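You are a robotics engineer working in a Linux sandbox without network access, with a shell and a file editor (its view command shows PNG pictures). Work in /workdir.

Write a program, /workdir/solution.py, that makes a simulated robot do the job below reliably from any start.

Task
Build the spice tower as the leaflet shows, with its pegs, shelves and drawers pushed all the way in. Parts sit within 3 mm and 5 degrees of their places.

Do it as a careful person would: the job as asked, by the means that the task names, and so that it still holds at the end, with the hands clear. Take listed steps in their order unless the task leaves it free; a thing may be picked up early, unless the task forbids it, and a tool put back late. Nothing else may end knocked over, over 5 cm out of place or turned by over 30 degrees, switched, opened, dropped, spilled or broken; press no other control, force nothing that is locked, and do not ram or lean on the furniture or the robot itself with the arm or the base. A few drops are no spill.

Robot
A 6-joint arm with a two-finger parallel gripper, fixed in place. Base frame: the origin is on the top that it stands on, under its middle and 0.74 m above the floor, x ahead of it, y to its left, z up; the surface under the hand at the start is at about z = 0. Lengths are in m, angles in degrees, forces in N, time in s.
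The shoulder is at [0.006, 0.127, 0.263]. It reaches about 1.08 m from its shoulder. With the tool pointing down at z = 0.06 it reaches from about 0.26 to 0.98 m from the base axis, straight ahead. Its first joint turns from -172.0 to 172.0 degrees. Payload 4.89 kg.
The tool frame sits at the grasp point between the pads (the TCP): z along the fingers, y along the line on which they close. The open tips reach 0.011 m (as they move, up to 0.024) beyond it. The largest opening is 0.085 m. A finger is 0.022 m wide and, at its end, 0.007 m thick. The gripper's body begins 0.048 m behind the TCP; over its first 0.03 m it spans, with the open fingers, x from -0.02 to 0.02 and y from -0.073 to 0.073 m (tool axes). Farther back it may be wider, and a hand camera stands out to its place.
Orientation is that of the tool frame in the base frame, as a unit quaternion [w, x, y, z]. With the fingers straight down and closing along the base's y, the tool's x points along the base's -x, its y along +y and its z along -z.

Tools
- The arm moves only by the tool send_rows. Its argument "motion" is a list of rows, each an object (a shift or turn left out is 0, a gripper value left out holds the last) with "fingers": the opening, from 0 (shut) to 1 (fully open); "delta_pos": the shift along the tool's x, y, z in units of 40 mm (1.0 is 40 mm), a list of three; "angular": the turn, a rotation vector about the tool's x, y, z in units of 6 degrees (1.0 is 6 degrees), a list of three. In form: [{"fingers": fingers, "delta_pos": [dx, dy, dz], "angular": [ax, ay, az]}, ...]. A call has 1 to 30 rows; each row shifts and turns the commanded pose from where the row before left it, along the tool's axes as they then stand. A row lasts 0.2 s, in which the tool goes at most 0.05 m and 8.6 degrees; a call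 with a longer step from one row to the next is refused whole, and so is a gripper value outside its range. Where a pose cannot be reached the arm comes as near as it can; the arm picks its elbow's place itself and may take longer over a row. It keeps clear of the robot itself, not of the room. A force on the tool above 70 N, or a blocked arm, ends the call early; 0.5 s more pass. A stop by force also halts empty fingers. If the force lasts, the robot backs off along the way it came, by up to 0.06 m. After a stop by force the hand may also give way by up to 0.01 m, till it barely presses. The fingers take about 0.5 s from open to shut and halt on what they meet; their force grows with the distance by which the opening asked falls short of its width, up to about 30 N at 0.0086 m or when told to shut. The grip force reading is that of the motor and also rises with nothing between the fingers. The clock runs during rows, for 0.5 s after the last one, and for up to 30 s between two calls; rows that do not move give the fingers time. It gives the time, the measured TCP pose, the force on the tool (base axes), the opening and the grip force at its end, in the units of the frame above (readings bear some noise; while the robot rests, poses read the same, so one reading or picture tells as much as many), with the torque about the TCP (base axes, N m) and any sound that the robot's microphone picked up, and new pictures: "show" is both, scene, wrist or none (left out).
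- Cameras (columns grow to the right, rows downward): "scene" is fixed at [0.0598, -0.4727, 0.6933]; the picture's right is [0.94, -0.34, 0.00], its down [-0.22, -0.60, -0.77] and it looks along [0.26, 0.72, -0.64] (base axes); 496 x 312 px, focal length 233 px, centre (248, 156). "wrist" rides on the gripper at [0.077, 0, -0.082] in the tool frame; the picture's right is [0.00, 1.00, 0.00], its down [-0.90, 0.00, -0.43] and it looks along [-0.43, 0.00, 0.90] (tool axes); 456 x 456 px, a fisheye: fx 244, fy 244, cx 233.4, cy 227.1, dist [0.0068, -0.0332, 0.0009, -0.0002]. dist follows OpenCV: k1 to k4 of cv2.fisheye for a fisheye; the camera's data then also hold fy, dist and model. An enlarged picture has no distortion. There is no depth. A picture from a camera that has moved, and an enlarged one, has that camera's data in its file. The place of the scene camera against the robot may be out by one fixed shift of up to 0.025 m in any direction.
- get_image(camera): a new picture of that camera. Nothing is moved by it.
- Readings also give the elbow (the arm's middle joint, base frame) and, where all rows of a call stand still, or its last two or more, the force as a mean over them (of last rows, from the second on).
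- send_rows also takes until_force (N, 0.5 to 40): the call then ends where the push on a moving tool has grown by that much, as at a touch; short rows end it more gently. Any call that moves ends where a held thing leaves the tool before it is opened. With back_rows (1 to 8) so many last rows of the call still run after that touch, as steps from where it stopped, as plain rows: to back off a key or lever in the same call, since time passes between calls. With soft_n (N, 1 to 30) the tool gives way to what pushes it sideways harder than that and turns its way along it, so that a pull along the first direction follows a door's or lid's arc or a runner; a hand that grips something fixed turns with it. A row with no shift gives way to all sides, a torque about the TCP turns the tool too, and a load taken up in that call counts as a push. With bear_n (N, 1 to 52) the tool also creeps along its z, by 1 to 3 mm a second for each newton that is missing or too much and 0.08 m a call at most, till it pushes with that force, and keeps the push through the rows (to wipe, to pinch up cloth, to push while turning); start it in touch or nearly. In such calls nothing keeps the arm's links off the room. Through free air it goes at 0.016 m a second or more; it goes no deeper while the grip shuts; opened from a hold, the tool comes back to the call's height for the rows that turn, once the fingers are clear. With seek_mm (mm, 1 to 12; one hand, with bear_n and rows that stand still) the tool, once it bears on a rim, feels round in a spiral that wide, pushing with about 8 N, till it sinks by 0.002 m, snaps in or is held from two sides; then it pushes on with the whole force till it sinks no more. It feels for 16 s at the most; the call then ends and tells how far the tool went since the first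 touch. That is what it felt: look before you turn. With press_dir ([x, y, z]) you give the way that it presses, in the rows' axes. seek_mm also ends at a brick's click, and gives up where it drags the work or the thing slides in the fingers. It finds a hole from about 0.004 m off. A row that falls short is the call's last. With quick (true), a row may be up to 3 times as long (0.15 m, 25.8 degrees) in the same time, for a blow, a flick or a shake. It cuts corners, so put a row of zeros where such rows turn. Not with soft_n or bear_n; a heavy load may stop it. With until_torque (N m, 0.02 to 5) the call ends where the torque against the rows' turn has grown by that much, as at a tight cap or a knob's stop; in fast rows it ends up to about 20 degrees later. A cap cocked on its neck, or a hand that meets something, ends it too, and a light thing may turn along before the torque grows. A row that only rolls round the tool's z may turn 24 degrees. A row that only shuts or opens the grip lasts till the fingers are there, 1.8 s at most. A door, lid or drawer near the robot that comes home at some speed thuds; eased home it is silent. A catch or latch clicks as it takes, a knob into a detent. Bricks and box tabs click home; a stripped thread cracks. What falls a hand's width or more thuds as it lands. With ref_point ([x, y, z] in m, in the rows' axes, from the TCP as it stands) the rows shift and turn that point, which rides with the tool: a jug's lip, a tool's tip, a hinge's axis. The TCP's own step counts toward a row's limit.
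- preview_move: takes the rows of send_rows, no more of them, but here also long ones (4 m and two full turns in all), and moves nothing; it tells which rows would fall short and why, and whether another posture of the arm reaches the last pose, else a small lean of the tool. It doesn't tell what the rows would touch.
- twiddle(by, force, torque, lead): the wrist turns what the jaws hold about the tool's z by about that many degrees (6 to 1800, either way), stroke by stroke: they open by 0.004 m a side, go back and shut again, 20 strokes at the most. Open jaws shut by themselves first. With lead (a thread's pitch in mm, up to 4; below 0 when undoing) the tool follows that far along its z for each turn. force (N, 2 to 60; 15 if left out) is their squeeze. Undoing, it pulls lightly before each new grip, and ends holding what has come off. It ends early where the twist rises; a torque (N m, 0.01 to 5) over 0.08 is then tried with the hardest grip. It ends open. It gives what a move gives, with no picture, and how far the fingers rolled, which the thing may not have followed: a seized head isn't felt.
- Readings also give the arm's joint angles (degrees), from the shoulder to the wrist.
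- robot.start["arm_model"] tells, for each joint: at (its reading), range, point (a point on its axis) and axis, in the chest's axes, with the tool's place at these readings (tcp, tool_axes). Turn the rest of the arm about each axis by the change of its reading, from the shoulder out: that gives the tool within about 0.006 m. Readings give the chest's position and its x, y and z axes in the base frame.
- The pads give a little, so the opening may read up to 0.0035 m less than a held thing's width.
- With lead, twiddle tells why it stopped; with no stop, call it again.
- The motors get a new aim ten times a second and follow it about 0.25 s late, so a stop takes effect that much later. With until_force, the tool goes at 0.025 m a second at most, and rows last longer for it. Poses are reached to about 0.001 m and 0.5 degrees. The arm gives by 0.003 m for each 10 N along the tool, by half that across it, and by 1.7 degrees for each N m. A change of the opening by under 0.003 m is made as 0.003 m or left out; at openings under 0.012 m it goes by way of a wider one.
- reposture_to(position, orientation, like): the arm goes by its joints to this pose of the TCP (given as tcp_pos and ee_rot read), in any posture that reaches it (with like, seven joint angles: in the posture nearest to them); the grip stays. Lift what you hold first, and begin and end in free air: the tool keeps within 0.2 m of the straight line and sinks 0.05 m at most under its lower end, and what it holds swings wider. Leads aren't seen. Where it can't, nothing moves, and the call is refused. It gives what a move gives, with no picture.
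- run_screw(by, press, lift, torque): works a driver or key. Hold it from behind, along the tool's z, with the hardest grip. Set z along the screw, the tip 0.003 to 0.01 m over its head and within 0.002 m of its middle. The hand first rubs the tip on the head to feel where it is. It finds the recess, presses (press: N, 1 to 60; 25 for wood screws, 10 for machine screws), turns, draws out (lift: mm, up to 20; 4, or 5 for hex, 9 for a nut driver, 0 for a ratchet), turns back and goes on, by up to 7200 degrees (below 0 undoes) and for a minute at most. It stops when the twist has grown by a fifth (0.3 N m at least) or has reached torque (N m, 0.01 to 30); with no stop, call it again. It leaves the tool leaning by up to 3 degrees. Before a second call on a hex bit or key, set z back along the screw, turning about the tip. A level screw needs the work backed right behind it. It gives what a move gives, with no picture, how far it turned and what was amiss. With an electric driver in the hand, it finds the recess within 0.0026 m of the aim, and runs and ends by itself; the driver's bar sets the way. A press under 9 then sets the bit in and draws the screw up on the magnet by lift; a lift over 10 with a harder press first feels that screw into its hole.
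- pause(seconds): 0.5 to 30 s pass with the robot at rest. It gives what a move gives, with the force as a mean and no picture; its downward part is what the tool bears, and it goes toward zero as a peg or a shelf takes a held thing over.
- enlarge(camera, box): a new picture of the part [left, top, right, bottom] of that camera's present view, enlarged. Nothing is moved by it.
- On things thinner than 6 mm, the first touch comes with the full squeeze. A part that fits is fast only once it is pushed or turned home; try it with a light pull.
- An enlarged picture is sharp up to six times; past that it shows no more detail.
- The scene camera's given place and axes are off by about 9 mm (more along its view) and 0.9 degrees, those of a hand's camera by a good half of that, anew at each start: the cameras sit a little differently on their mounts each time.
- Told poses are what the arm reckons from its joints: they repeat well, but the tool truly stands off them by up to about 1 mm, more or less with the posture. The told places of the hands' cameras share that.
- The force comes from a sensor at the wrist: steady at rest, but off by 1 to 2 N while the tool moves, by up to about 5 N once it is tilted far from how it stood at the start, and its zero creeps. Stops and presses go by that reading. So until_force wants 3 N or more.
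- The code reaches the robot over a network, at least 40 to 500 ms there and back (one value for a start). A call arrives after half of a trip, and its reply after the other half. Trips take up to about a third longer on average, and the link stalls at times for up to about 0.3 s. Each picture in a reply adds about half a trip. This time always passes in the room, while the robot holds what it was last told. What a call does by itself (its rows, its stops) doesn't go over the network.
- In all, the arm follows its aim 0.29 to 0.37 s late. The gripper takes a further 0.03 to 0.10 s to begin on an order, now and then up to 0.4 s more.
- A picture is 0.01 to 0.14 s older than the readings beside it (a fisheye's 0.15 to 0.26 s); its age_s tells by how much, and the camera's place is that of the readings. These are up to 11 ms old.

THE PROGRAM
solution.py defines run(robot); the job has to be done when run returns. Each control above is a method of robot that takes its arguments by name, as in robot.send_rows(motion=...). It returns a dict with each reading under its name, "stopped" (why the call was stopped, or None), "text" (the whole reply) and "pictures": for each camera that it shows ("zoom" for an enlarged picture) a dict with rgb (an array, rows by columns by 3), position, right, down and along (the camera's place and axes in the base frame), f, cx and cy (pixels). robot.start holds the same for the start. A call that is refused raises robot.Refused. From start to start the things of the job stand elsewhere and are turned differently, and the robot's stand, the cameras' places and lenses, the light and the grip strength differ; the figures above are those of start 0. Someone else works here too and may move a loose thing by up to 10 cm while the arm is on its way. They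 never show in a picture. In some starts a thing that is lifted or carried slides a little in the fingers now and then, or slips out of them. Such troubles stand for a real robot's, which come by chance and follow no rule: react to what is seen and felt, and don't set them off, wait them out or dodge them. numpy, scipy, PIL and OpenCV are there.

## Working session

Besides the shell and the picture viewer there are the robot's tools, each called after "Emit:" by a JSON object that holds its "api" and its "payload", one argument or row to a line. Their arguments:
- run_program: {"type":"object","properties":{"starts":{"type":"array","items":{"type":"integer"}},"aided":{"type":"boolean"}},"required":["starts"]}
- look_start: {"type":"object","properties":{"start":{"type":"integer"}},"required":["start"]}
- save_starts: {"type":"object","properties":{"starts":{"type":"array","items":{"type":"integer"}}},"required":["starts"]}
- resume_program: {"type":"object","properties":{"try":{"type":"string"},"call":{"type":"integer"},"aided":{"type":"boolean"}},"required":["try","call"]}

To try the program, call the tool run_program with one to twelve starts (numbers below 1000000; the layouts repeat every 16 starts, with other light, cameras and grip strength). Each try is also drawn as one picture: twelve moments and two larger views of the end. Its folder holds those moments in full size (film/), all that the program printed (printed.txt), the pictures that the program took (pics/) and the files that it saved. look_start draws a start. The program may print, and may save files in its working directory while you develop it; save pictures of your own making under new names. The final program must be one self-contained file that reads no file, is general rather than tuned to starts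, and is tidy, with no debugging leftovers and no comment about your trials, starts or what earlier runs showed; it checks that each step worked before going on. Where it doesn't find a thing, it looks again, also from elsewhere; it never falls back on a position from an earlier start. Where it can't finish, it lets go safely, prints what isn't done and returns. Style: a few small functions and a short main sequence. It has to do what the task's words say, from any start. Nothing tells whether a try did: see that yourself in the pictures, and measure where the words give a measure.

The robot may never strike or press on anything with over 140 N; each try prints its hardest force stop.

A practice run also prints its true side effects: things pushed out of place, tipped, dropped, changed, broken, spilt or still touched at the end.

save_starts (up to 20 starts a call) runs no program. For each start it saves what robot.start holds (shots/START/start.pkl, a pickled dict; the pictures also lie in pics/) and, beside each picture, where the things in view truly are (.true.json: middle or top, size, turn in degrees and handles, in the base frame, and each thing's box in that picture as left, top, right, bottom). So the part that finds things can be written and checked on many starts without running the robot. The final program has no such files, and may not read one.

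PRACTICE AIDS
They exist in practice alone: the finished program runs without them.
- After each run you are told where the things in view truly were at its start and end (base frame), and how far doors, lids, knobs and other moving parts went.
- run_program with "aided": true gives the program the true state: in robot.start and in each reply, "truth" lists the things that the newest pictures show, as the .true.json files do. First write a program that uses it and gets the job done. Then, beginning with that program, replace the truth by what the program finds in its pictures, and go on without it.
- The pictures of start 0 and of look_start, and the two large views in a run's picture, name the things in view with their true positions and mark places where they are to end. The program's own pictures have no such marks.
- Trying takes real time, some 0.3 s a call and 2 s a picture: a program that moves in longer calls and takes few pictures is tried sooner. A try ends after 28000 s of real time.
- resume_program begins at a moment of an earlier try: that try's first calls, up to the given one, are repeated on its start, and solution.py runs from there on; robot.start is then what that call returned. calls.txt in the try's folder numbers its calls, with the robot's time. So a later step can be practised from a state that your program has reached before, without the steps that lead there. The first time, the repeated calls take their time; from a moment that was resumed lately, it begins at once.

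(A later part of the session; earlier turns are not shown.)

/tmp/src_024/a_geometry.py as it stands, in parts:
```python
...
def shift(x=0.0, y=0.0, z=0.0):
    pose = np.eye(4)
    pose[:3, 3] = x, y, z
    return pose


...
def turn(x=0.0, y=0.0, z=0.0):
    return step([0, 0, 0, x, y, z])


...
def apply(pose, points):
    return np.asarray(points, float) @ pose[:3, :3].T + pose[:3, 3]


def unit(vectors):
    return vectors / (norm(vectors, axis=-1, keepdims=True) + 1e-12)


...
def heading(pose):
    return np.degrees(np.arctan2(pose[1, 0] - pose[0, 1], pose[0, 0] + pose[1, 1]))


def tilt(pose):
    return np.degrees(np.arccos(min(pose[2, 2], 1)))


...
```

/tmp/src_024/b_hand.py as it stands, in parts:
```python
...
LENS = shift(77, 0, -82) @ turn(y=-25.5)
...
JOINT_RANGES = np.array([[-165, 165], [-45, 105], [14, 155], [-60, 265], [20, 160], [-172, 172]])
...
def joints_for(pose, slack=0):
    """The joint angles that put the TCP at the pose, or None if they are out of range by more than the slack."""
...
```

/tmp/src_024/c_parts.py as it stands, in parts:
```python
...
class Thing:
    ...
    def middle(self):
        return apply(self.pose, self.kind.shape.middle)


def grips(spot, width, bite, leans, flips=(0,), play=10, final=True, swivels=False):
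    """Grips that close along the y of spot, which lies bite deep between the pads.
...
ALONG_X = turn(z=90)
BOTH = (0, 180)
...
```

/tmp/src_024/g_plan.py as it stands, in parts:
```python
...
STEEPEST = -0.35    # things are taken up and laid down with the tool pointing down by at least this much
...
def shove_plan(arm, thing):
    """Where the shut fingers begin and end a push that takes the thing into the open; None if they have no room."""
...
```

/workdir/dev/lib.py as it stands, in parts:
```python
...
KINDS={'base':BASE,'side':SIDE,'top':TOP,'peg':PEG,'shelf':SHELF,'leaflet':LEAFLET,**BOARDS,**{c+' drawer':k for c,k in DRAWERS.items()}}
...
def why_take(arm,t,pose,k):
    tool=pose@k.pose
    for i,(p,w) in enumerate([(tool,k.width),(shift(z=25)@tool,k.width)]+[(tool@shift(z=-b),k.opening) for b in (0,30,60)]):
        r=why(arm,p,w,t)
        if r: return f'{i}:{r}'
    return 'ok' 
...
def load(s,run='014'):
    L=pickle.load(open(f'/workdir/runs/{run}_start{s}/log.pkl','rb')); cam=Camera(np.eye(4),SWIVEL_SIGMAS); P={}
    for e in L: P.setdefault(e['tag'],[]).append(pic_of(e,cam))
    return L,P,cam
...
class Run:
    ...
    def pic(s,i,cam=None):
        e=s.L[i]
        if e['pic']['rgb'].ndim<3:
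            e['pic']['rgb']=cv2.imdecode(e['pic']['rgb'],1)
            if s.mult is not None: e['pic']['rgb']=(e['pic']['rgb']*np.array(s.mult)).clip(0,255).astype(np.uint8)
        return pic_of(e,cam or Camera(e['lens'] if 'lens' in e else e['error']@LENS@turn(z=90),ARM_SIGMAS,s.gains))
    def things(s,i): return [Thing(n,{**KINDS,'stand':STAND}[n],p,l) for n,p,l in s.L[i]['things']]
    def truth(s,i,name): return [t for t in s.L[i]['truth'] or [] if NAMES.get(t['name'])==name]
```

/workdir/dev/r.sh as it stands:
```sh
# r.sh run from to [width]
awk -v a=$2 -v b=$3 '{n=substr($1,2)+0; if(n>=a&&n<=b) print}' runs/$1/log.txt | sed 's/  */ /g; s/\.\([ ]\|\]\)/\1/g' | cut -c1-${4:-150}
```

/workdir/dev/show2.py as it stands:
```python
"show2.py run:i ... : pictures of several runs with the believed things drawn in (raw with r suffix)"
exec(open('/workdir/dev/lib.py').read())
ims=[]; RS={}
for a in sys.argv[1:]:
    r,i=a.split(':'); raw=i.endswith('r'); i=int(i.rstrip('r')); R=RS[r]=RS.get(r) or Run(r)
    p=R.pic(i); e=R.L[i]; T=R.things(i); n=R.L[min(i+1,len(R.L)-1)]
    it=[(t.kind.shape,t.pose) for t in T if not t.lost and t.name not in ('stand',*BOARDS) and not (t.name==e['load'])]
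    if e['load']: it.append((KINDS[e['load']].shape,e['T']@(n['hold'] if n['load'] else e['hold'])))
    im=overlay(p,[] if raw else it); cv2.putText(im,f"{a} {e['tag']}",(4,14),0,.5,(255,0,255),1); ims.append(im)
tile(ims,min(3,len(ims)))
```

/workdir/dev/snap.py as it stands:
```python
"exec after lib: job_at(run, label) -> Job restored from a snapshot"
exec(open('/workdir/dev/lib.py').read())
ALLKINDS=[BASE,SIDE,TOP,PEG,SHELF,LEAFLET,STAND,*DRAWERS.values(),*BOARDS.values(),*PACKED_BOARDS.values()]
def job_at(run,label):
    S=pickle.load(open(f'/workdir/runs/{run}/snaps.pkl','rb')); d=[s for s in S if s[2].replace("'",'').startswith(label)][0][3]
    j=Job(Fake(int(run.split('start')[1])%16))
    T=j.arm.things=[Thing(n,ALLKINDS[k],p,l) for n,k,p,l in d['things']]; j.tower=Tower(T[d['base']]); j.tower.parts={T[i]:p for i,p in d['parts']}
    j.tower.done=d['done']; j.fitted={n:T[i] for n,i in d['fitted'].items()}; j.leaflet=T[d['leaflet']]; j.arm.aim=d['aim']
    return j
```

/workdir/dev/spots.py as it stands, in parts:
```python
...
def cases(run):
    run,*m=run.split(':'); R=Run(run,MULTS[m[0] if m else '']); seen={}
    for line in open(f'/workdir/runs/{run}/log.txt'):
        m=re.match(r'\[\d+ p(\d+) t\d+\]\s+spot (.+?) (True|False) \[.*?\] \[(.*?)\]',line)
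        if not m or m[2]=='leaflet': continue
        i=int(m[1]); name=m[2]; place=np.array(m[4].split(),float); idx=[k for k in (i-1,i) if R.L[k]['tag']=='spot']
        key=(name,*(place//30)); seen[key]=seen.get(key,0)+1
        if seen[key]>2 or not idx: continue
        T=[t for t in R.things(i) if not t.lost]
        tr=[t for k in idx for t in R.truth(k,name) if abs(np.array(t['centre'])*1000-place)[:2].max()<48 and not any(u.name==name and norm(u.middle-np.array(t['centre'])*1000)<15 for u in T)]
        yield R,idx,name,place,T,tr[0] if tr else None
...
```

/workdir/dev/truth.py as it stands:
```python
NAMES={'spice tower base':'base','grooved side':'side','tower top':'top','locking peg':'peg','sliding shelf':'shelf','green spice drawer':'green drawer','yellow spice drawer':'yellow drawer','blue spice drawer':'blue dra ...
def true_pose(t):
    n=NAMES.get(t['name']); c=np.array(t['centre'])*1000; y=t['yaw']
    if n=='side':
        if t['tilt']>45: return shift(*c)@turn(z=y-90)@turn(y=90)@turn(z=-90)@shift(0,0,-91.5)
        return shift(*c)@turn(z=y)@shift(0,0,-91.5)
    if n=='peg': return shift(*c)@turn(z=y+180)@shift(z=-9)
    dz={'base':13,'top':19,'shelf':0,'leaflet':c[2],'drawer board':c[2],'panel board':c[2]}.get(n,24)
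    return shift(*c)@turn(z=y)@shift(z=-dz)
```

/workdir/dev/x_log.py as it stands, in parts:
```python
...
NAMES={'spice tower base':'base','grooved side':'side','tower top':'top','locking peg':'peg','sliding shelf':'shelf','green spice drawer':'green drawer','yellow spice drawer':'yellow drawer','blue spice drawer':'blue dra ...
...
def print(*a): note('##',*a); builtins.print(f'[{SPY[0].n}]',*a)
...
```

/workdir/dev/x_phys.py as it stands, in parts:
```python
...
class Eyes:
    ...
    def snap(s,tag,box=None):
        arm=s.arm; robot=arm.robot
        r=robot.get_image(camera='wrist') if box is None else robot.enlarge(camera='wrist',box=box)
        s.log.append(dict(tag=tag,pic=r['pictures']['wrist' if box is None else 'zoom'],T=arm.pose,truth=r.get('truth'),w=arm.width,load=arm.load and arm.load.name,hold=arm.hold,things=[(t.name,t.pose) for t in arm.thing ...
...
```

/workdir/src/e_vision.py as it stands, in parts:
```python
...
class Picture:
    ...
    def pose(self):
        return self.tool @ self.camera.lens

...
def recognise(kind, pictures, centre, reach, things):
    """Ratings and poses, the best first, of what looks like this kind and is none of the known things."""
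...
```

```bash
cd /workdir && sed -i "s/if not m or m\[2\]=='leaflet'/if not m or m[2] in ('leaflet','tower')/" dev/spots.py && python3 dev/sum.py 024 50 -v | cut -c1-150 | tail -22; cat > /tmp/t.py <<'E'
exec(open('/workdir/dev/snap.py').read())
R=Run('024_start50'); j=job_at('024_start50','fit_part[8]'); arm=j.arm
arm.things=[Thing(t.name,t.kind,u.pose) for t,u in zip(arm.things,R.things(len(R.L)-1))]
y=[t for t in arm.things if 'yellow' in t.name][0]; print(y.middle,heading(y.pose),tilt(y.pose))
for k,g in enumerate(y.kind.grips):
    if (y.pose@g.pose)[2,2]<STEEPEST:
        w=why_take(arm,y,y.pose,g)
        if (y.pose@g.pose)[:2,2]@unit(y.middle[:2])>0.2: print(k,g.width,(y.pose@g.pose)[:3,2],w)
print(shove_plan(arm,y))
E
python3 /tmp/t.py
```

```text
  [57 p27] spot peg False [0.15] [ 66. -672. 9.] 
  [61 p29] spot peg False [0.22] [ 211. -480. 9.] 
  [246 p95] hold [22.24, 20.25, 22.24, 22.24, 21.25] [ 0.2 0. 0.2 -0. 0. -0. ] err[ 0.3 -0.2 -0.8] tilt 0.4/0
  [284 p105] hold [10.25, 12.24, 9.25, 12.24, 12.24] [-0.2 0.1 -0.1 -0. 0. -0. ] err[ 0.1 -0.3 -0.7] tilt 0.4/1
  [284 p105] ## Setback: the peg does not sit right in the fingers.
  [310 p113] hold [14.24, 15.24, 14.24, 14.24, 14.24] [ 0. 0.1 0.1 -0. 0. -0. ] err[-0.3 -0.3 -0.3] tilt 0.3/0
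  [346 p122] tower [22.08, 22.08] [-0. 0. 0. 0. 0. -0.] err[ 1. 1.1 -1.5] tilt 0.1/0
  [350 p124] ## find_tower [ 0.1 -0.1 1.4 -0.1 -0.1 0. ]
  [488 p157] confirm yellow drawer [0.53] [-0. -0. -0. -0. 0. 0.] err[-53.9 20.2 4.6] tilt 6.5/0
  [488 p157] ## Setback: the yellow drawer is not where it was.
  [492 p159] ## Setback: the yellow drawer cannot be taken the right way.
  [496 p161] ## Setback: the yellow drawer cannot be taken the right way.
  [500 p163] ## Setback: the yellow drawer cannot be taken the right way.
  [504 p165] ## Setback: the yellow drawer cannot be taken the right way.
  [508 p167] ## Setback: the yellow drawer cannot be taken the right way.
  [512 p169] ## Setback: the yellow drawer cannot be taken the right way.
  [516 p171] ## Setback: the yellow drawer cannot be taken the right way.
  [520 p173] ## Setback: the yellow drawer cannot be taken the right way.
  [524 p175] ## Setback: the yellow drawer cannot be taken the right way.
  [528 p177] ## Setback: the yellow drawer cannot be taken the right way.
  [532 p179] ## Setback: the yellow drawer cannot be taken the right way.
  [532 p179] ## Not done: yellow drawer, blue drawerTraceback (most recent call last):
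  File "/tmp/t.py", line 2, in <module>
    R=Run('024_start50'); j=job_at('024_start50','fit_part[8]'); arm=j.arm
                            ~~~~~~^^^^^^^^^^^^^^^^^^^^^^^^^^^^^
  File "<string>", line 5, in job_at
IndexError: list index out of range
```

```bash
cd /workdir && grep -h "not where it was\|find_tower" runs/02[014]_*/log.txt -H | sed 's/runs\///; s/\/log.txt//; s/  */ /g' | cut -c1-110 | awk -F: '{c[$1]++; if(c[$1]<=3) print}'
```

```text
020_start10:[294 p103 t783] ## Setback: the tower is not where it was.
020_start10:[316 p109 t835] ## Setback: the tower is not where it was.
020_start10:[338 p115 t887] ## Setback: the tower is not where it was.
020_start2:[105 p49 t423] ## Setback: the base is not where it was.
020_start2:[519 p171 t1286] ## Setback: the tower is not where it was.
020_start22:[269 p97 t700] ## Setback: the tower is not where it was.
020_start22:[289 p103 t739] ## Setback: the tower is not where it was.
020_start22:[309 p109 t778] ## Setback: the tower is not where it was.
020_start23:[293 p105 t739] ## Setback: the tower is not where it was.
020_start23:[313 p111 t777] ## Setback: the tower is not where it was.
020_start23:[333 p117 t815] ## Setback: the tower is not where it was.
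020_start27:[304 p108 t768] ## Setback: the tower is not where it was.
020_start27:[324 p114 t805] ## Setback: the tower is not where it was.
020_start27:[344 p120 t843] ## Setback: the tower is not where it was.
020_start5:[298 p111 t749] ## Setback: the tower is not where it was.
020_start5:[307 p113 t764] ## Setback: the peg is not where it was.
020_start5:[323 p120 t796] ## Setback: the tower is not where it was.
021_start14:[237 p89 t591] ## find_tower [ 8.1 -42.5 0.1 0. 0. 33. ]
021_start22:[276 p98 t589] ## find_tower [0.6 0.7 0.2 0.2 0. 0.1]
021_start29:[341 p116 t728] ## find_tower [-1.5 1.2 -0. 0. 0. 0.2]
021_start29:[417 p133 t877] ## Setback: the yellow drawer is not where it was.
021_start31:[269 p94 t575] ## find_tower [ 1.7 -0.2 0.4 0. -0. -0.3]
021_start5:[374 p121 t797] ## Setback: the green drawer is not where it was.
021_start9:[272 p98 t631] ## Setback: the peg is not where it was.
021_start9:[284 p102 t658] ## Setback: the peg is not where it was.
021_start9:[296 p106 t682] ## Setback: the peg is not where it was.
024_start49:[358 p123 t753] ## Setback: the peg is not where it was.
024_start50:[350 p124 t912] ## find_tower [ 0.1 -0.1 1.4 -0.1 -0.1 0. ]
024_start50:[488 p157 t1235] ## Setback: the yellow drawer is not where it was.
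024_start51:[150 p63 t422] ## find_tower [-76. 15. 0. 0. 0. 3.1]
024_start52:[141 p58 t447] ## Setback: the tower is not where it was.
024_start52:[154 p64 t484] ## find_tower [-0.6 0.2 0.3 0. 0. 0.3]
024_start52:[378 p125 t1015] ## Setback: the green drawer is not where it was.
024_start57:[541 p160 t1126] ## Setback: the blue drawer is not where it was.
024_start62:[364 p122 t833] ## Setback: the peg is not where it was.
```

```bash
cd /workdir && cat > dev/moves.py <<'E'
"moves.py glob : things that jumped while not being the load"
exec(open('/workdir/dev/lib.py').read())
for d in sorted(sum([glob.glob(f'/workdir/runs/{a}_start*') for a in sys.argv[1:]],[])):
    L=pickle.load(open(d+'/log.pkl','rb')); last={}; held={}
    for i,e in enumerate(L):
        if e['load']: held[e['load']]=i
        cur={}
        for t in e['truth'] or []: cur.setdefault(NAMES.get(t['name']),[]).append(t)
        for n,ts in cur.items():
            if n in (None,'side','peg','shelf') or len(ts)!=1: continue
            t=ts[0]; c=np.array(t['centre'])*1000
            if n in last:
                k,c0,y0=last[n]
                if norm(c-c0)>25 and held.get(n,-1)<k and not (n=='top' and c0[2]>100) and not ('drawer' in n and c0[2]>45):
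                    print(d.split('/')[-1],n,f'p{k}->{i}',c0.round(),(c-c0).round(),round(norm(c-c0)),'turn',round((t['yaw']-y0+180)%360-180),'done',e.get('done'),'load',e['load'],e['tag'])
            last[n]=(i,c,t['yaw'])
E
python3 dev/moves.py 019 020 021 023 024; python3 - <<'E'
import pickle
print([s[2] for s in pickle.load(open('/workdir/runs/024_start50/snaps.pkl','rb'))])
E
```

```text
020_start2 base p48->49 [ 467. -460.   13.] [33. 66.  0.] 74 turn 1 done None load None confirm
021_start14 base p82->83 [ 421. -488.   13.] [-42. -11.   0.] 43 turn 33 done 1 load side measure_hold
021_start14 base p89->90 [ 379. -499.   13.] [-56.  73.   4.] 92 turn -79 done 1 load side measure_hold
021_start14 base p116->117 [ 328. -420.   27.] [ 36.  65. -14.] 76 turn -64 done 1 load None fit_part
021_start29 yellow drawer p132->133 [ 852. -343.   29.] [ 46. -68.  -5.] 82 turn -19 done 8 load None confirm
021_start5 green drawer p120->121 [ 648. -473.   32.] [47. 22.  0.] 52 turn 3 done 7 load None confirm
023_start0 base p148->149 [713. -48.  13.] [37. 14.  0.] 40 turn 4 done 5 load None inspect
023_start22 base p332->333 [ 449. -487.   13.] [ 59. -28.   3.] 65 turn 48 done 7 load None fit_part
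023_start3 base p3->4 [ 457. -447.   13.] [32. 74.  0.] 81 turn 0 done 0 load None confirm
023_start3 yellow drawer p163->164 [ 856. -589.   28.] [37. 39. -4.] 54 turn -16 done 8 load None spot
024_start50 yellow drawer p156->157 [ 856. -585.   29.] [ 54. -19.  -5.] 57 turn 1 done 8 load None confirm
024_start51 base p36->37 [ 457. -447.   13.] [  6. -77.   0.] 77 turn 3 done 0 load None find_front
024_start52 green drawer p114->115 [ 721. -507.   32.] [66. 18.  0.] 68 turn 1 done 6 load None confirm
024_start57 blue drawer p110->111 [ 521. -288.   32.] [-23.  19.   0.] 30 turn -1 done 5 load None confirm
['clear_leaflet[]', "find_parts['panel board']", "find_parts['drawer board']", 'set_base[]', 'lay_out[]', 'g[0]', 'g[1]', 'g[2]', 'g[3]', 'g[4]', 'g[5]', 'g[6]', 'g[7]', 'g[8]', 'return_leaflet[]']
```

```bash
cd /workdir && sed -i "s/fit_part\[8\]/g[8]/" /tmp/t.py && python3 /tmp/t.py; cat dev/t10.py
```

```text
[ 910.1  -602.57   23.32] 26.18169825404151 0.300548676379742
6 68 [ 0.11 -0.23 -0.97] 0:ik[(3, 0)]
7 68 [ 0.11 -0.23 -0.97] 0:ik[(3, 0)]
8 68 [ 0.22 -0.44 -0.87] 0:ik[(3, 0)]
9 68 [ 0.22 -0.44 -0.87] 0:ik[(3, 0)]
16 8 [ 0.51  0.26 -0.82] 0:ik[(3, 0)]
17 8 [ 0.51  0.26 -0.82] 0:ik[(3, 0)]
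20 8 [ 0.66  0.33 -0.68] 0:ik[(3, 0)]
21 8 [ 0.66  0.33 -0.68] 0:ik[(3, 0)]
26 53 [ 0.15 -0.3  -0.94] 0:ik[(3, 0)]
27 53 [ 0.15 -0.3  -0.94] 0:ik[(3, 0)]
28 53 [ 0.25 -0.51 -0.82] 0:leaflet-42,top-8
29 53 [ 0.25 -0.51 -0.82] 0:leaflet-42,top-8
None
"t10.py n_random steps layout... : dry run of the whole plan incl. regrips, with random drops at these steps (e.g. 0,1,4)"
exec(open('/workdir/dev/lib.py').read())
import os
np.set_printoptions(precision=0,suppress=True,linewidth=200)
def settle(kind,pose):
    lie=max(kind.lies[:1 if kind is TOP and pose[2,2]>0 else 99],key=lambda l:l[2,:3]@pose[2,:3]); R=(pose@inv(lie))
    return shift(*apply(pose,kind.shape.middle)[:2],0)@turn(z=heading(R))@lying(kind.shape,lie,24 if kind is SIDE and kind.shape.foot(pose)>23 else 8*(kind.shape.foot(pose)>7.5))
def ways_ok(arm,t,g,goal):
    "is there a way to the grip and from there to the goal pose of the thing"
    arm.aim=HUB; arm.load=None; r=''
    arm.reply=dict(arm.reply,grip_width=g.opening/1000)
    if not arm.way_to(t.pose@g.pose@shift(z=-60)): r+='!to'
    arm.reply=dict(arm.reply,grip_width=g.width/1000)
    arm.aim=lifting(t,t.pose,g)[-1]@g.pose; arm.load,arm.grip,arm.hold=t,g,inv(g.pose)
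    if not arm.way_to(goal@g.pose): r+='!from'
    arm.load=None
    if r: t.tries+=[(g,t.middle)]*2
    return r
def chain(arm,loose,seat):
    out=[]
    for _ in range(7):
        t,fitting,g=choose_part(arm,loose,seat)
        if g:
            r=ways_ok(arm,t,g,short_of(t.kind,seat,norm(t.kind.entry)+40)); out.append(f'G{t.kind.grips.index(g)}'+r)
            if r: continue
            return t,out
        for t in loose:
            p=regrip_plan(arm,t,takers(arm,t),fitting)
            if p:
                r=ways_ok(arm,t,p[0],lifting(t,p[1],p[0])[-1]); out.append(f'r{t.kind.grips.index(p[0])}'+r)
                if not r: t.pose=settle(t.kind,p[1])
                break
        else:
            t=loose[0]; p=shove_plan(arm,t)
            if not p: break
            d=(p[1]-p[0])[:3,3]; t.pose=shift(*unit(d)*(norm(d)-15))@t.pose; out.append('S')
    return loose[0],out+['NONE']
def setup(l):
    arm=Arm(Fake(l)); T=layout(l); T.sort(key=lambda t:t.name!='panel board'); arm.things+=T; g={t.name:t for t in T}
    home=g['leaflet'].pose
    for d in (0,80,-80,100,-100,140,-140,180,-180):
        if not hinders(arm,g['leaflet'],home@shift(y=20*(d!=0))@shift(d)): break
    g['leaflet'].pose=home@shift(d); b=g['base']; f=f'/tmp/site{l}.pkl'
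    if not os.path.exists(f): pickle.dump(b.pose if workable(arm,b.pose,3) else choose_site(arm,b)[1],open(f,'wb'))
    b.pose=pickle.load(open(f,'rb'))
    return arm,T,g
if __name__=='__main__' and len(sys.argv)>3:
  steps=[int(x) for x in sys.argv[2].split(',')]
  for l in map(int,sys.argv[3:]):
    rng=np.random.default_rng(l)
    arm,T,g=setup(l); t0=time.time(); left=list(T); out=[]; extra=[]
    site=g['base'].pose; stage=staged(arm, arm.things + [Thing('tower', assembly(3), site)])
    for t in T*3:
        fitting = [grip for name, _, place in PLAN[3:] if name == t.name for grip in fitting_grips(stage, t, site @ place)]
        if fitting and not any(taking_grips(stage, t, t.pose, fitting if t.kind is PEG else t.kind.grips)):
            p=regrip_plan(stage,t,takers(arm,t),fitting); out.append(f"e-{t.name[:2]}{p and t.kind.grips.index(p[0])}")
            if p: t.pose=settle(t.kind,p[1])
    for n,(name,kind,place) in enumerate(PLAN):
        seat=g['base'].pose@place; loose=[t for t in left if t.name==name]
        for k in range(int(sys.argv[1]) if n in steps else 0):
            t=loose[0]; keep=t.pose
            for _ in range(200):
                li=rng.integers(len(kind.lies)) if kind is not SIDE else 2+rng.integers(2); f=rng.uniform(0,.9); xy=keep[:2,3]*(1-f)+f*seat[:2,3]+rng.normal(0,35,2)
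                t.pose=shift(*xy)@turn(z=rng.uniform(0,360))@lying(kind.shape,kind.lies[li],0)
                onb=any((b.kind.shape.distance(apply(inv(b.pose)@t.pose,kind.shape.points))<0).any() for b in T if b.name in BOARDS)
                t.pose=shift(z=8*onb)@t.pose
                if free_space(arm,t,shift(z=.5)@t.pose)>0.5: break
            t1=time.time(); d=norm(xy-site[:2,3]); extra.append(f'{name[:2]}{li}@{d:.0f}:'+''.join(chain(arm,[t],seat)[1])+(f'({time.time()-t1:.0f}s)' if time.time()-t1>8 else '')); t.pose=keep; t.tries.clear()
        t,c=chain(arm,loose,seat); out.append(name[:2]+':'+''.join(c)); left.remove(t); t.pose=seat
    print(l,*out,round(time.time()-t0),*(['\n   ']+extra if extra else []),flush=True)
```

```bash
cd /workdir && cat > /tmp/t.py <<'E'
exec(open('/workdir/dev/snap.py').read())
R=Run('024_start50'); j=job_at('024_start50','g[8]'); arm=j.arm
arm.things=[Thing(t.name,t.kind,u.pose) for t,u in zip(arm.things,R.things(len(R.L)-1))]
y=[t for t in arm.things if 'yellow' in t.name][0]
for nm,spot,w,b in (('front',shift(0,-33,34)@ALONG_X,68,12),('pinch',shift(0,-33,38),8,8),('rear',shift(0,30,32)@ALONG_X,53,12),('rear2',shift(0,40,36)@ALONG_X,53,6),('wall',shift(-24.5,30,38)@ALONG_X,3.3,6)):
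  for lean in (-65,-55,-45,35,45,55,65):
    for g in grips(spot,w,b,[lean],BOTH,play=12):
      if (y.pose@g.pose)[:2,2]@unit(y.middle[:2])>0.2:
        R0=JOINT_RANGES.copy(); JOINT_RANGES[:]=[-999,999]; q=joints_for(y.pose@g.pose); JOINT_RANGES[:]=R0
        print(nm,lean,q.round(),why_take(arm,y,y.pose,g))
for t in arm.things: print(t.name,t.middle.round(),round(heading(t.pose)))
E
python3 /tmp/t.py
```

```text
front 35 [ -40.   95.    0.  128.  103. -160.] 0:ik[(3, 0)]
front 35 [-40.  95.   0. 128. 103.  20.] 0:ik[(3, 0)]
front 45 [ -40.   98.    0.  140.  107. -162.] 0:ik[(3, 0)]
front 45 [-40.  98.   0. 140. 107.  18.] 0:ik[(3, 0)]
front 55 [ -39.  101.    0.  153.  110. -165.] 0:ik[(3, 0)]
front 55 [-39. 101.   0. 153. 110.  15.] 0:ik[(3, 0)]
front 65 [ -38.  104.    0.  167.  113. -168.] 0:ik[(3, 0)]
front 65 [-38. 104.   0. 167. 113.  12.] 0:ik[(3, 0)]
pinch -65 [-56.  99.   0. 115.  26. -72.] 0:ik[(3, 0)]
pinch -65 [-56.  99.   0. 115.  26. 108.] 0:ik[(3, 0)]
pinch -55 [-55.  96.   0. 109.  36. -75.] 0:ik[(3, 0)]
pinch -55 [-55.  96.   0. 109.  36. 105.] 0:ik[(3, 0)]
pinch -45 [-53.  94.   0. 104.  46. -75.] 0:ik[(3, 0)]
pinch -45 [-53.  94.   0. 104.  46. 105.] 0:ik[(3, 0)]
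rear 35 [ -39.   86.   21.  138.  104. -159.] 0:leaflet-42,top-8
rear 35 [-39.  86.  21. 138. 104.  21.] 0:leaflet-42,top-8
rear 45 [ -38.   85.   29.  155.  108. -161.] 0:leaflet-38,top-12
rear 45 [-38.  85.  29. 155. 108.  19.] 0:leaflet-38,top-12
rear 55 [ -37.   88.   30.  169.  112. -164.] 0:leaflet-58,top-8,blue drawer-15
rear 55 [-37.  88.  30. 169. 112.  16.] 0:table-1
rear 65 [ -36.   93.   25.  181.  115. -167.] 0:table-20
rear 65 [-36.  93.  25. 181. 115.  13.] 0:table-24
rear2 35 [ -38.   81.   29.  142.  104. -159.] 0:leaflet-17
rear2 35 [-38.  81.  29. 142. 104.  21.] 0:leaflet-17
rear2 45 [ -37.   81.   36.  158.  108. -160.] 0:leaflet-14,top-4
rear2 45 [-37.  81.  36. 158. 108.  20.] 0:leaflet-14,top-4
rear2 55 [ -36.   84.   37.  172.  112. -163.] 0:leaflet-33,top-4,blue drawer-5
rear2 55 [-36.  84.  37. 172. 112.  17.] 0:leaflet-33,drawer board-10,top-4,blue drawer-5
rear2 65 [ -36.   89.   33.  184.  115. -167.] 0:table-13
rear2 65 [-36.  89.  33. 184. 115.  13.] 0:table-17
wall 35 [ -40.   79.   32.  144.  103. -160.] 0:leaflet-8
wall 35 [-40.  79.  32. 144. 103.  20.] 0:leaflet-8
wall 45 [ -39.   79.   39.  160.  107. -162.] 0:leaflet-6,top-13
wall 45 [-39.  79.  39. 160. 107.  18.] 0:leaflet-6,top-13
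wall 55 [ -38.   82.   41.  175.  111. -164.] 0:leaflet-21,top-23,side-1,blue drawer-4
wall 55 [-38.  82.  41. 175. 111.  16.] 0:leaflet-21,drawer board-6,top-23,side-1,blue drawer-4
wall 65 [ -37.   87.   37.  187.  114. -168.] 0:table-10
wall 65 [-37.  87.  37. 187. 114.  12.] 0:table-14
stand [ 10. -32. 600.] 0
base [ 468. -458.   12.] -89
leaflet [ 507. -184.  131.] -7
panel board [ 210. -480.   12.] 0
drawer board [ 727. -479.   10.] -13
top [ 468. -458.  207.] -89
side [ 468. -425.  116.] -89
side [ 469. -491.  117.] 90
peg [ 468. -423.  208.] -89
peg [ 469. -494.  208.] 90
shelf [ 464. -458.   79.] -89
shelf [ 463. -458.  137.] -89
blue drawer [ 627. -520.   31.] -13
green drawer [ 455. -459.   49.] -90
yellow drawer [ 910. -603.   23.] 26
```

```bash
cd /workdir && python3 dev/sum.py 024 49 -v | cut -c1-135 | head -48
```

```text
== 024_start49 [819 p308 t1783] END cpu 320.63 regrips 7 pushes 3 dba0.49 dle0.54 dpa0.41 ddr0.39 conf0 hold17 towe24 insp34
   si1.1 si0.5 to1.0 pe1.4 pe1.0 sh1.4 SHELF[  1.   1. -58.] GREEN DRAWER[ 99. 267. -17.] YELLOW DRAWER[ 90. 458. -82.] BLUE DRAWER[  8
  [85 p39] stop stopped in row 5: the held thing left the tool; the commande None
  [85 p39] ## Setback: the base slipped out of the fingers.
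  [149 p60] hold [3.21, -1.81, 19.23, 17.22, 11.2] [ 0. 0. 0. -0. 0. 0.] err[ 1.2 -5.4 24.4] tilt 89.9/90
  [149 p60] ## Setback: the side did not come up as it should.
  [151 p61] hold [4.21, 9.33, 17.25, 15.22, 9.24] [ 0. 0. 0. -0. 0. 0.] err[-0. -5.5 24.3] tilt 90.0/90
  [153 p61] stop stopped in row 3: the force on the tool changed by as much a None
  [178 p70] stop stopped in row 3: the force on the tool changed by as much a None
  [178 p70] ease 14.54 [0.5 4.7 0.7]
  [184 p72] ease 17.22 [ 4.6 13.6]
  [193 p74] ease 0.26 [1.5 0.9 1.3 1.3 2.1]
  [258 p94] stop stopped in row 5: the held thing left the tool; the commande None
  [258 p94] ## Setback: the top slipped out of the fingers.
  [333 p118] ease -0.10 [0.8 0.6 0.5 2. 2.4]
  [356 p123] confirm peg [0.43] [-0. 0. 0. 0. -0. 0.] err[-43.6 78.6 -0.7] tilt 0.2/0
  [358 p123] ## Setback: the peg is not where it was.
  [362 p125] spot peg False [-0.13] [ 468. -703. 11.] 
  [482 p158] stop stopped in row 14: the held thing left the tool; the command None
  [482 p158] ## Setback: the shelf slipped out of the fingers.
  [486 p160] spot shelf False [0.19] [ 370. -303. 18.] 
  [494 p164] spot shelf False [0.21] [ 515. -177. 11.] 
  [498 p166] spot shelf False [0.18] [ 338. -180. 12.] 
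  [502 p168] spot shelf False [0.08] [ 513. -505. 16.] 
  [511 p172] spot shelf False [0.2] [ 404. -330. 11.] 
  [515 p174] spot shelf False [0.15] [ 370. -673. 18.] 
  [519 p176] spot shelf False [-0.03] [ 514. -488. 23.] 
  [527 p180] spot shelf False [0.17] [ 364. -829. 12.] 
  [531 p182] spot shelf False [0.16] [ 343. -754. 11.] 
  [535 p184] spot shelf False [0.18] [ 602. -809. 4.] 
  [553 p190] spot shelf False [0.31] [ 365. -256. 22.] 
  [571 p196] spot shelf False [0.16] [ 380. -243. 19.] 
  [600 p204] spot shelf False [0.17] [ 472. -174. 12.] 
  [613 p208] stop stopped in row 17: the force on the tool changed by as much None
  [614 p208] ## Setback: the shelf cannot be taken the right way.
  [618 p210] spot shelf False [0.19] [ 528. -138. 11.] 
  [626 p214] spot shelf False [0.27] [ 340. -178. 11.] 
  [630 p216] spot shelf False [0.19] [ 415. -159. 11.] 
  [634 p218] spot shelf False [0.21] [ 345. -333. 13.] 
  [643 p222] spot shelf False [0.19] [ 340. -679. 27.] 
  [647 p224] spot shelf False [0.06] [ 515. -473. 16.] 
  [651 p226] spot shelf False [0.01] [ 419. -421. 15.] 
  [659 p230] spot shelf False [0.18] [ 525. -813. 11.] 
  [663 p232] spot shelf False [0.1] [ 341. -669. 9.] 
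  [667 p234] spot shelf False [0.25] [ 594. -681. 9.] 
  [675 p238] spot shelf False [0.16] [ 587. -173. 12.] 
  [679 p240] spot shelf False [-0.03] [ 343. -337. 11.] 
  [683 p242] spot shelf False [0.05] [ 435. -424. 14.] 
```

```bash
cd /workdir && dev/r.sh 024_start49 470 492 140; dev/r.sh 024_start49 536 620 140 | grep -v False; python3 dev/show2.py 024_start49:{158,159r,161r,186,200,209r}
```

```text
[472 p155 t979] tower [30.23, 30.23] [ 0.1 -0.5 0.6 -0 -0 -0.1] err[ 0.1 -0.4 0.1] tilt 0.0/0
[472 p155 t979] tower [38.24, 38.23] [ 0 0.6 -0.4 -0.1 -0.1 0.3] err[ 0.1 0.2 -0.4] tilt 0.1/0
[472 p155 t979] inspect shelf [34.28, 34.28] [0.3 0.4 0.4 0.3 0 0.1] err[-0.7 -0.1 0.1] tilt 0.2/0
[472 p155 t979] STEP 6 shelf cpu 185.61
[472 p155 t979] take shelf 1
[475 p156 t985] confirm shelf [44.61] [ 0.2 0.6 0.3 0.1 0 -0.1] err[-1.1 0.2 -0.2] tilt 0.4/0
[477 p156 t990] ease -0.30 off [-0.1 -0 0.2 -0 0.1 -0.1] F [-0.1 -0.1 0.1]
[478 p157 t990] confirm shelf [48.52] [-0.4 -0.3 -0.1 -0.3 0.1 -0.1] err[-0.7 -0.2 -0.3] tilt 0.2/0
[481 p158 t994] hold [43.47, 43.47, 43.47, 43.47, 43.47] [ 0.1 0.1 -0.1 -0.1 -0.9 -0.2] err[-0.3 0.1 0.1] tilt 1.5/2
[481 p158 t994] insert
[482 p158 t998] stop stopped in row 14: the held thing left the tool; the command None
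[482 p158 t998] done w 0.00
[482 p158 t998] ## Setback: the shelf slipped out of the fingers.
[482 p158 t998] STEP 6 shelf cpu 186.99
[486 p160 t1005] spot shelf False [0.19] [ 370 -303 18] 
[543 p188 t1139] spot shelf True [0.47] [ 365 -256 22] err[ 0 -0.5 -0.2] tilt 11.7/12
[547 p188 t1149] ease 0.39 off [ 0.1 0.1 -0.2 0.1 -0 0.1] F [ 0.1 -0 -0.4]
[561 p194 t1179] spot shelf True [0.43] [ 377 -245 21] err[-0.3 -0.5 -0.5] tilt 12.7/13
[565 p194 t1189] ease -0.03 off [ 0.1 0 0 0.1 -0.1 0 ] F [-0.6 -0.1 -0.2]
[579 p200 t1218] spot shelf True [0.51] [ 426 -194 12] err[ 0.4 -0 -0.4] tilt 0.2/0
[584 p200 t1233] ease 0.13 off [ 0.2 -0.1 -0.1 0.1 0.1 0.1] F [-0.1 -0.7 -0.7]
[590 p202 t1246] spot shelf True [0.42] [ 426 -194 12] err[ 0.4 0.2 -0.5] tilt 0.3/0
[594 p202 t1261] ease -0.32 off [-0.4 0.2 0.2 -0.1 0.1 0.1] F [-0.1 1.1 0.6]
[608 p208 t1291] spot shelf True [0.47] [ 527 -139 12] err[-0.3 -0.1 -0.5] tilt 0.0/0
[612 p208 t1306] ease 0.20 off [-0.1 0 -0.1 -0 0 0 ] F [0.4 0.3 0.3]
[613 p208 t1310] stop stopped in row 17: the force on the tool changed by as much None
[614 p208 t1312] ## Setback: the shelf cannot be taken the right way.
[614 p208 t1312] STEP 6 shelf cpu 236.56
```

View /workdir/view/a.png

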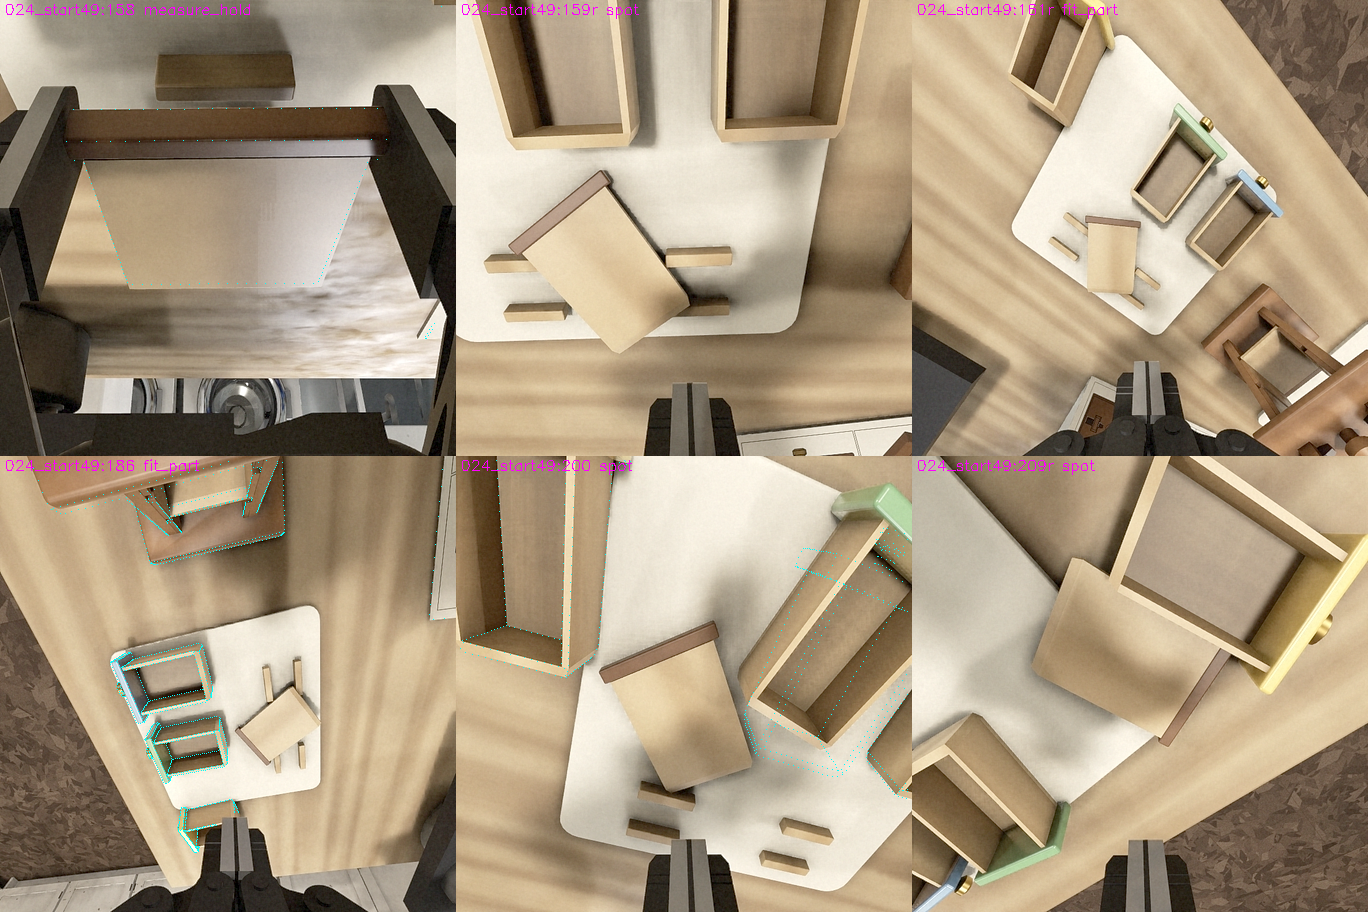

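```bash
cd /workdir && cat > dev/wides.py <<'E'
"wides.py run... : replays wide searches; rank of the true place among the leads"
exec(open('/workdir/dev/lib.py').read())
def aimed(e):
    L=e['T']@LENS@turn(y=12); return L[:3,3]-L[:3,2]*L[2,3]/L[2,2]
def cases(run,R):
    seen=[]
    for i in range(6,len(R.L)-1):
        a,b=R.L[i],R.L[i+1]
        if a['tag'] not in('fit_part','') or b['tag']!=a['tag'] or norm(aimed(a)-aimed(b))>8: continue
        T=R.things(i); lost=[t for t in T if t.lost]; spot=aimed(a)
        if not lost or lost[0].name in ('leaflet',) or (lost[0].name=='base' and len(lost)>1): continue
        name=lost[0].name; K=[t for t in T if not t.lost and t.name!=a['load']]
        tr=[t for k in (i,i+1) for t in R.truth(k,name) if abs(np.array(t['centre'])*1000-spot)[:2].max()<190 and t['centre'][2]>0 and not any(u.name==name and norm(u.middle-np.array(t['centre'])*1000)<15 for u in T if not u.lost)]
        if not tr: continue
        c=np.array(tr[0]['centre'])*1000
        if sum(norm(c-x)<5 for x in seen)>=2: continue
        seen.append(c); yield i,name,spot,K,c,tr[0]
if __name__=='__main__':
  only=[a for a in sys.argv[1:] if not a[0].isdigit()]
  for run in sys.argv[1:]:
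    if not run[0].isdigit(): continue
    R=Run(run); out=[]
    for i,name,spot,K,c,tr in cases(run,R):
        if only and name.split()[-1] not in only: continue
        P=[R.pic(i),R.pic(i+1)]; t0=time.time(); res=recognise(KINDS[name],P,spot,200,K); places=[]
        for r,pose in res:
            m=apply(pose,KINDS[name].shape.middle)
            if all(norm(m-p)>25 for p,_ in places): places.append((m,r))
        k=next((k for k,(m,r) in enumerate(places) if norm((m-c)[:2])<35),None)
        out.append(f"{name[:3]}@{i} z{c[2]:.0f} t{tr['tilt']} #{k} {places[k][1]*100 if k is not None else 0:.0f}/{max([r for j,(m,r) in enumerate(places) if j!=k],default=0)*100:.0f}")
    if out: print(run,' | '.join(out),flush=True)
E
ls -d runs/02[134]_* | sed 's/runs\///' > /tmp/runs; time (xargs -a /tmp/runs -P2 -n3 python3 dev/wides.py)
```

```text
021_start0 peg@77 z17 t0 #0 61/35
021_start29 yel@136 z24 t0 #0 40/18 | yel@146 z32 t0 #0 25/10
021_start3 peg@43 z7 t90 #0 54/26 | peg@94 z7 t90 #None 0/26 | peg@102 z7 t90 #None 0/12
021_start9 peg@94 z9 t0 #0 54/20
021_start14 sid@68 z28 t92 #0 46/25 | sid@93 z6 t90 #0 40/22 | sid@101 z6 t90 #0 28/14
023_start29 sid@27 z22 t90 #0 38/15 | peg@76 z9 t180 #1 44/61 | peg@93 z9 t180 #0 45/30 | peg@108 z7 t90 #0 47/12
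023_start0 sid@34 z11 t92 #0 47/21 | peg@75 z17 t0 #0 64/33 | peg@82 z17 t0 #0 54/23 | peg@91 z11 t90 #0 44/18 | she@160 z20 t10 #0 35/28 | gre@191 z24 t0 #0 45/12 | peg@248 z9 t0 #0 48/32 | peg@256 z9 t0 #0 63/20
023_start3 sid@15 z19 t90 #0 26/21 | bas@21 z13 t0 #0 49/16 | peg@68 z7 t90 #0 57/15
023_start14 sid@33 z29 t86 #0 45/16
023_start9 peg@17 z19 t90 #None 0/28 | peg@41 z19 t90 #None 0/0
024_start49 peg@126 z17 t0 #0 57/26 | she@161 z22 t12 #0 41/23 | she@185 z22 t12 #1 23/25 | she@191 z19 t13 #0 42/20 | she@197 z12 t0 #0 47/23 | she@205 z12 t0 #0 39/25 | she@211 z12 t1 #None 0/35 | she@235 z12 t1 #None 0/29
024_start51 yel@50 z40 t21 #0 31/14
024_start52 yel@150 z32 t0 #0 32/14
023_start22 gre@105 z250 t1 #None 0/11 | gre@113 z225 t27 #None 0/14 | gre@121 z249 t1 #None 0/21 | gre@129 z249 t1 #None 0/19 | gre@139 z249 t1 #None 0/15 | gre@147 z225 t26 #None 0/17 | gre@155 z251 t2 #None 0/22 | gre@163 z251 t6 #None 0/18 | gre@173 z252 t6 #6 -1/18 | gre@181 z229 t34 #None 0/17 | gre@189 z252 t6 #None 0/16 | gre@197 z252 t6 #None 0/18 | gre@207 z252 t6 #None 0/18 | gre@215 z228 t34 #None 0/17 | gre@231 z251 t6 #None 0/22 | gre@241 z251 t6 #None 0/14 | gre@249 z228 t33 #None 0/12 | gre@257 z252 t6 #None 0/12 | gre@265 z251 t6 #None 0/14 | gre@275 z251 t6 #None 0/9 | gre@283 z228 t34 #None 0/17 | gre@291 z252 t5 #None 0/14 | gre@299 z252 t7 #None 0/17 | gre@309 z252 t7 #None 0/21 | gre@325 z253 t7 #None 0/23 | gre@333 z254 t12 #None 0/22 | gre@351 z232 t40 #None 0/12 | gre@359 z254 t12 #None 0/0 | gre@367 z255 t12 #None 0/17 | gre@377 z253 t12 #2 13/14 | gre@393 z254 t12 #None 0/21
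real	4m51.962s
user	7m49.435s
sys	0m6.009s
```

```bash
cd /workdir && for d in runs/02[014]_*; do n=$(grep -c "slipped out" $d/log.txt); s=$(grep " hold " $d/log.txt | python3 -c "
import sys,re
o=[];p=0
for l in sys.stdin:
    m=re.findall(r'\[(.*?)\]',l); 
    try:
        v=[float(x) for x in m[2].split()]; e=[float(x) for x in m[3].split()]; d=round(max(sum(x*x for x in v[:3])**.5,sum(x*x for x in e)**.5))
    except Exception: continue
    if d>3 and abs(d-p)>2: o.append(d)
    p=d
print(*o)"); [ "$n$s" != "0" ] && echo "$(basename $d) slips: $(grep -o "the [a-z ]* slipped" $d/log.txt | sed 's/the //; s/ slipped//' | tr '\n' ',') slides: $s"; done; python3 dev/show2.py 024_start49:{59,60,61,70,72} 024_start57:60r; dev/r.sh 024_start49 140 195 130
```

```text
020_start1 slips: side, slides: 
020_start14 slips: base,peg, slides: 10 6 5 15
020_start23 slips:  slides: 4
020_start27 slips:  slides: 9 5
020_start5 slips:  slides: 7 5 10
020_start8 slips: base, slides: 5 5
020_start9 slips: base,base,peg,peg, slides: 4
021_start14 slips: side,side, slides: 10 84 76 10
021_start27 slips:  slides: 8 7
021_start28 slips:  slides: 5 4
021_start29 slips:  slides: 9 9
021_start3 slips: peg,peg,peg, slides: 10
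021_start5 slips:  slides: 6 6 5
021_start8 slips:  slides: 4 4
021_start9 slips: peg, slides: 7
024_start48 slips: top,top, slides: 4 4
024_start49 slips: base,top,shelf, slides: 25
024_start55 slips:  slides: 9 10
024_start57 slips:  slides: 27 21
024_start60 slips:  slides: 4 6
024_start61 slips:  slides: 9 8
024_start62 slips: base,peg,peg, slides: 7 133 22 7
[140 p57 t358] spot peg True [0.55] [ 487 -638 11] err[-0.2 0.3 -0.7] tilt 0.1/0
[140 p57 t358] STEP 0 side cpu 112.21
[140 p57 t358] take side 0
[143 p58 t369] confirm side [51.27] [-0.2 -0.3 -0.3 -0 0.1 0.2] err[-0 -0.8 -0.2] tilt 90.0/90
[145 p58 t374] ease -0.30 off [-0.1 -0.2 0.2 -0.1 -0 -0.1] F [-0.7 0.6 0.3]
[146 p59 t374] confirm side [51.22] [-0.3 -0 -0 -0.1 0.1 0.1] err[-0.2 -0.8 -0.3] tilt 90.1/90
[149 p60 t377] hold [3.21, -1.81, 19.23, 17.22, 11.2] [ 0 0 0 -0 0 0] err[ 1.2 -5.4 24.4] tilt 89.9/90
[149 p60 t377] ## Setback: the side did not come up as it should.
[149 p60 t377] lay_down
[151 p61 t381] hold [4.21, 9.33, 17.25, 15.22, 9.24] [ 0 0 0 -0 0 0] err[-0 -5.5 24.3] tilt 90.0/90
[153 p61 t384] stop stopped in row 3: the force on the tool changed by as much a None
[153 p61 t384] ease 25.60 off [ 0 -0 0 -0 0 -0] F [-12.2 -1.1 17.7]
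[155 p61 t387] done w 21.80
[155 p61 t387] STEP 0 side cpu 115.70
[159 p63 t396] spot side True [0.53] [ 390 -745 58] err[-0.5 -0.3 -0.1] tilt 89.8/90
[159 p63 t396] take side 0
[162 p64 t407] confirm side [52.27] [-0.4 -0.1 -0.3 -0.1 0.2 0.1] err[-0.6 -0.5 -0.1] tilt 89.9/90
[164 p64 t412] ease 0.37 off [-0.1 0.4 -0.2 0 -0 -0.1] F [-0.9 0.1 -0.1]
[165 p65 t412] confirm side [51.22] [-0.7 -0 -0 -0.1 0.2 0.1] err[-1.1 -0.6 -0.2] tilt 89.9/90
[168 p66 t415] hold [48.34, 48.34, 48.34, 48.34, 47.24] [ 0.1 0.1 0.2 -0.5 -0 -0 ] err[-0.2 -0.3 0.2] tilt 89.6/90
[168 p66 t415] insert
[170 p67 t420] tower [39.52, 39.52] [-0 -0.2 -0.6 -0 0 -0.1] err[ 0.3 0.2 -0.7] tilt 0.1/0
[171 p68 t420] hold [47.2, 47.2, 47.2, 47.2, 49.25] [ 0.1 0.2 0.3 -0.2 0.1 -0.1] err[ 0.1 0.3 -0.1] tilt 0.4/1
[173 p69 t423] hold [50.24, 50.34, 49.34, 50.27, 49.26] [-0 0.2 0.3 -0.3 0.1 -0.1] err[-0.7 0.7 -0.1] tilt 0.3/0
[174 p70 t423] tower [39.46, 43.46] [-0.2 0.9 -0.1 0 0 -0.5] err[ 0.1 1 -0.8] tilt 0.1/0
[178 p70 t430] stop stopped in row 3: the force on the tool changed by as much a None
[178 p70 t430] ease 14.54 off [ 0 0 -0 -0 -0 -0] F [0.2 0.2 0.4] [-2.6 0.2 -3.9] [ 0 -0.2 0.7]
[180 p71 t432] hold [48.2, 48.34, 46.2, 48.2, 47.21] [-0.1 0.2 0.3 -0.2 0.4 -0.1] err[-0.5 0.3 -0.7] tilt 0.2/0
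[181 p72 t432] tower [37.47, 36.47] [ 0.1 0.4 -0.1 -0 -0 0.2] err[ 0.2 1.4 -0.9] tilt 0.0/0
[184 p72 t439] ease 17.22 off [ 0 0 0 -0 -0 -0] F [-3.7 -0.2 -2.8] [ -8.8 -1.1 -10.3]
[186 p73 t440] hold [49.25, 49.23, 51.26, 47.21, 51.34] [-0.1 0.2 0.3 -0.3 0.4 -0.2] err[-0.7 0.8 -0.2] tilt 0.9/1
[187 p74 t440] tower [41.47, 40.47] [-0.3 -1.6 0.5 -0 -0 0.2] err[-0.1 -0.1 -0.4] tilt 0.1/0
[193 p74 t452] ease 0.26 off [-0.1 0.3 -0.1 0.1 0.2 -0 ] F [ 1.1 -0.9 0.4] [ 0.4 -0.3 0.7] [-0.4 -0.6 1.1] [ 1.1 -0.1 0.7] [ 1.6 -
[195 p74 t456] done w 21.80
```

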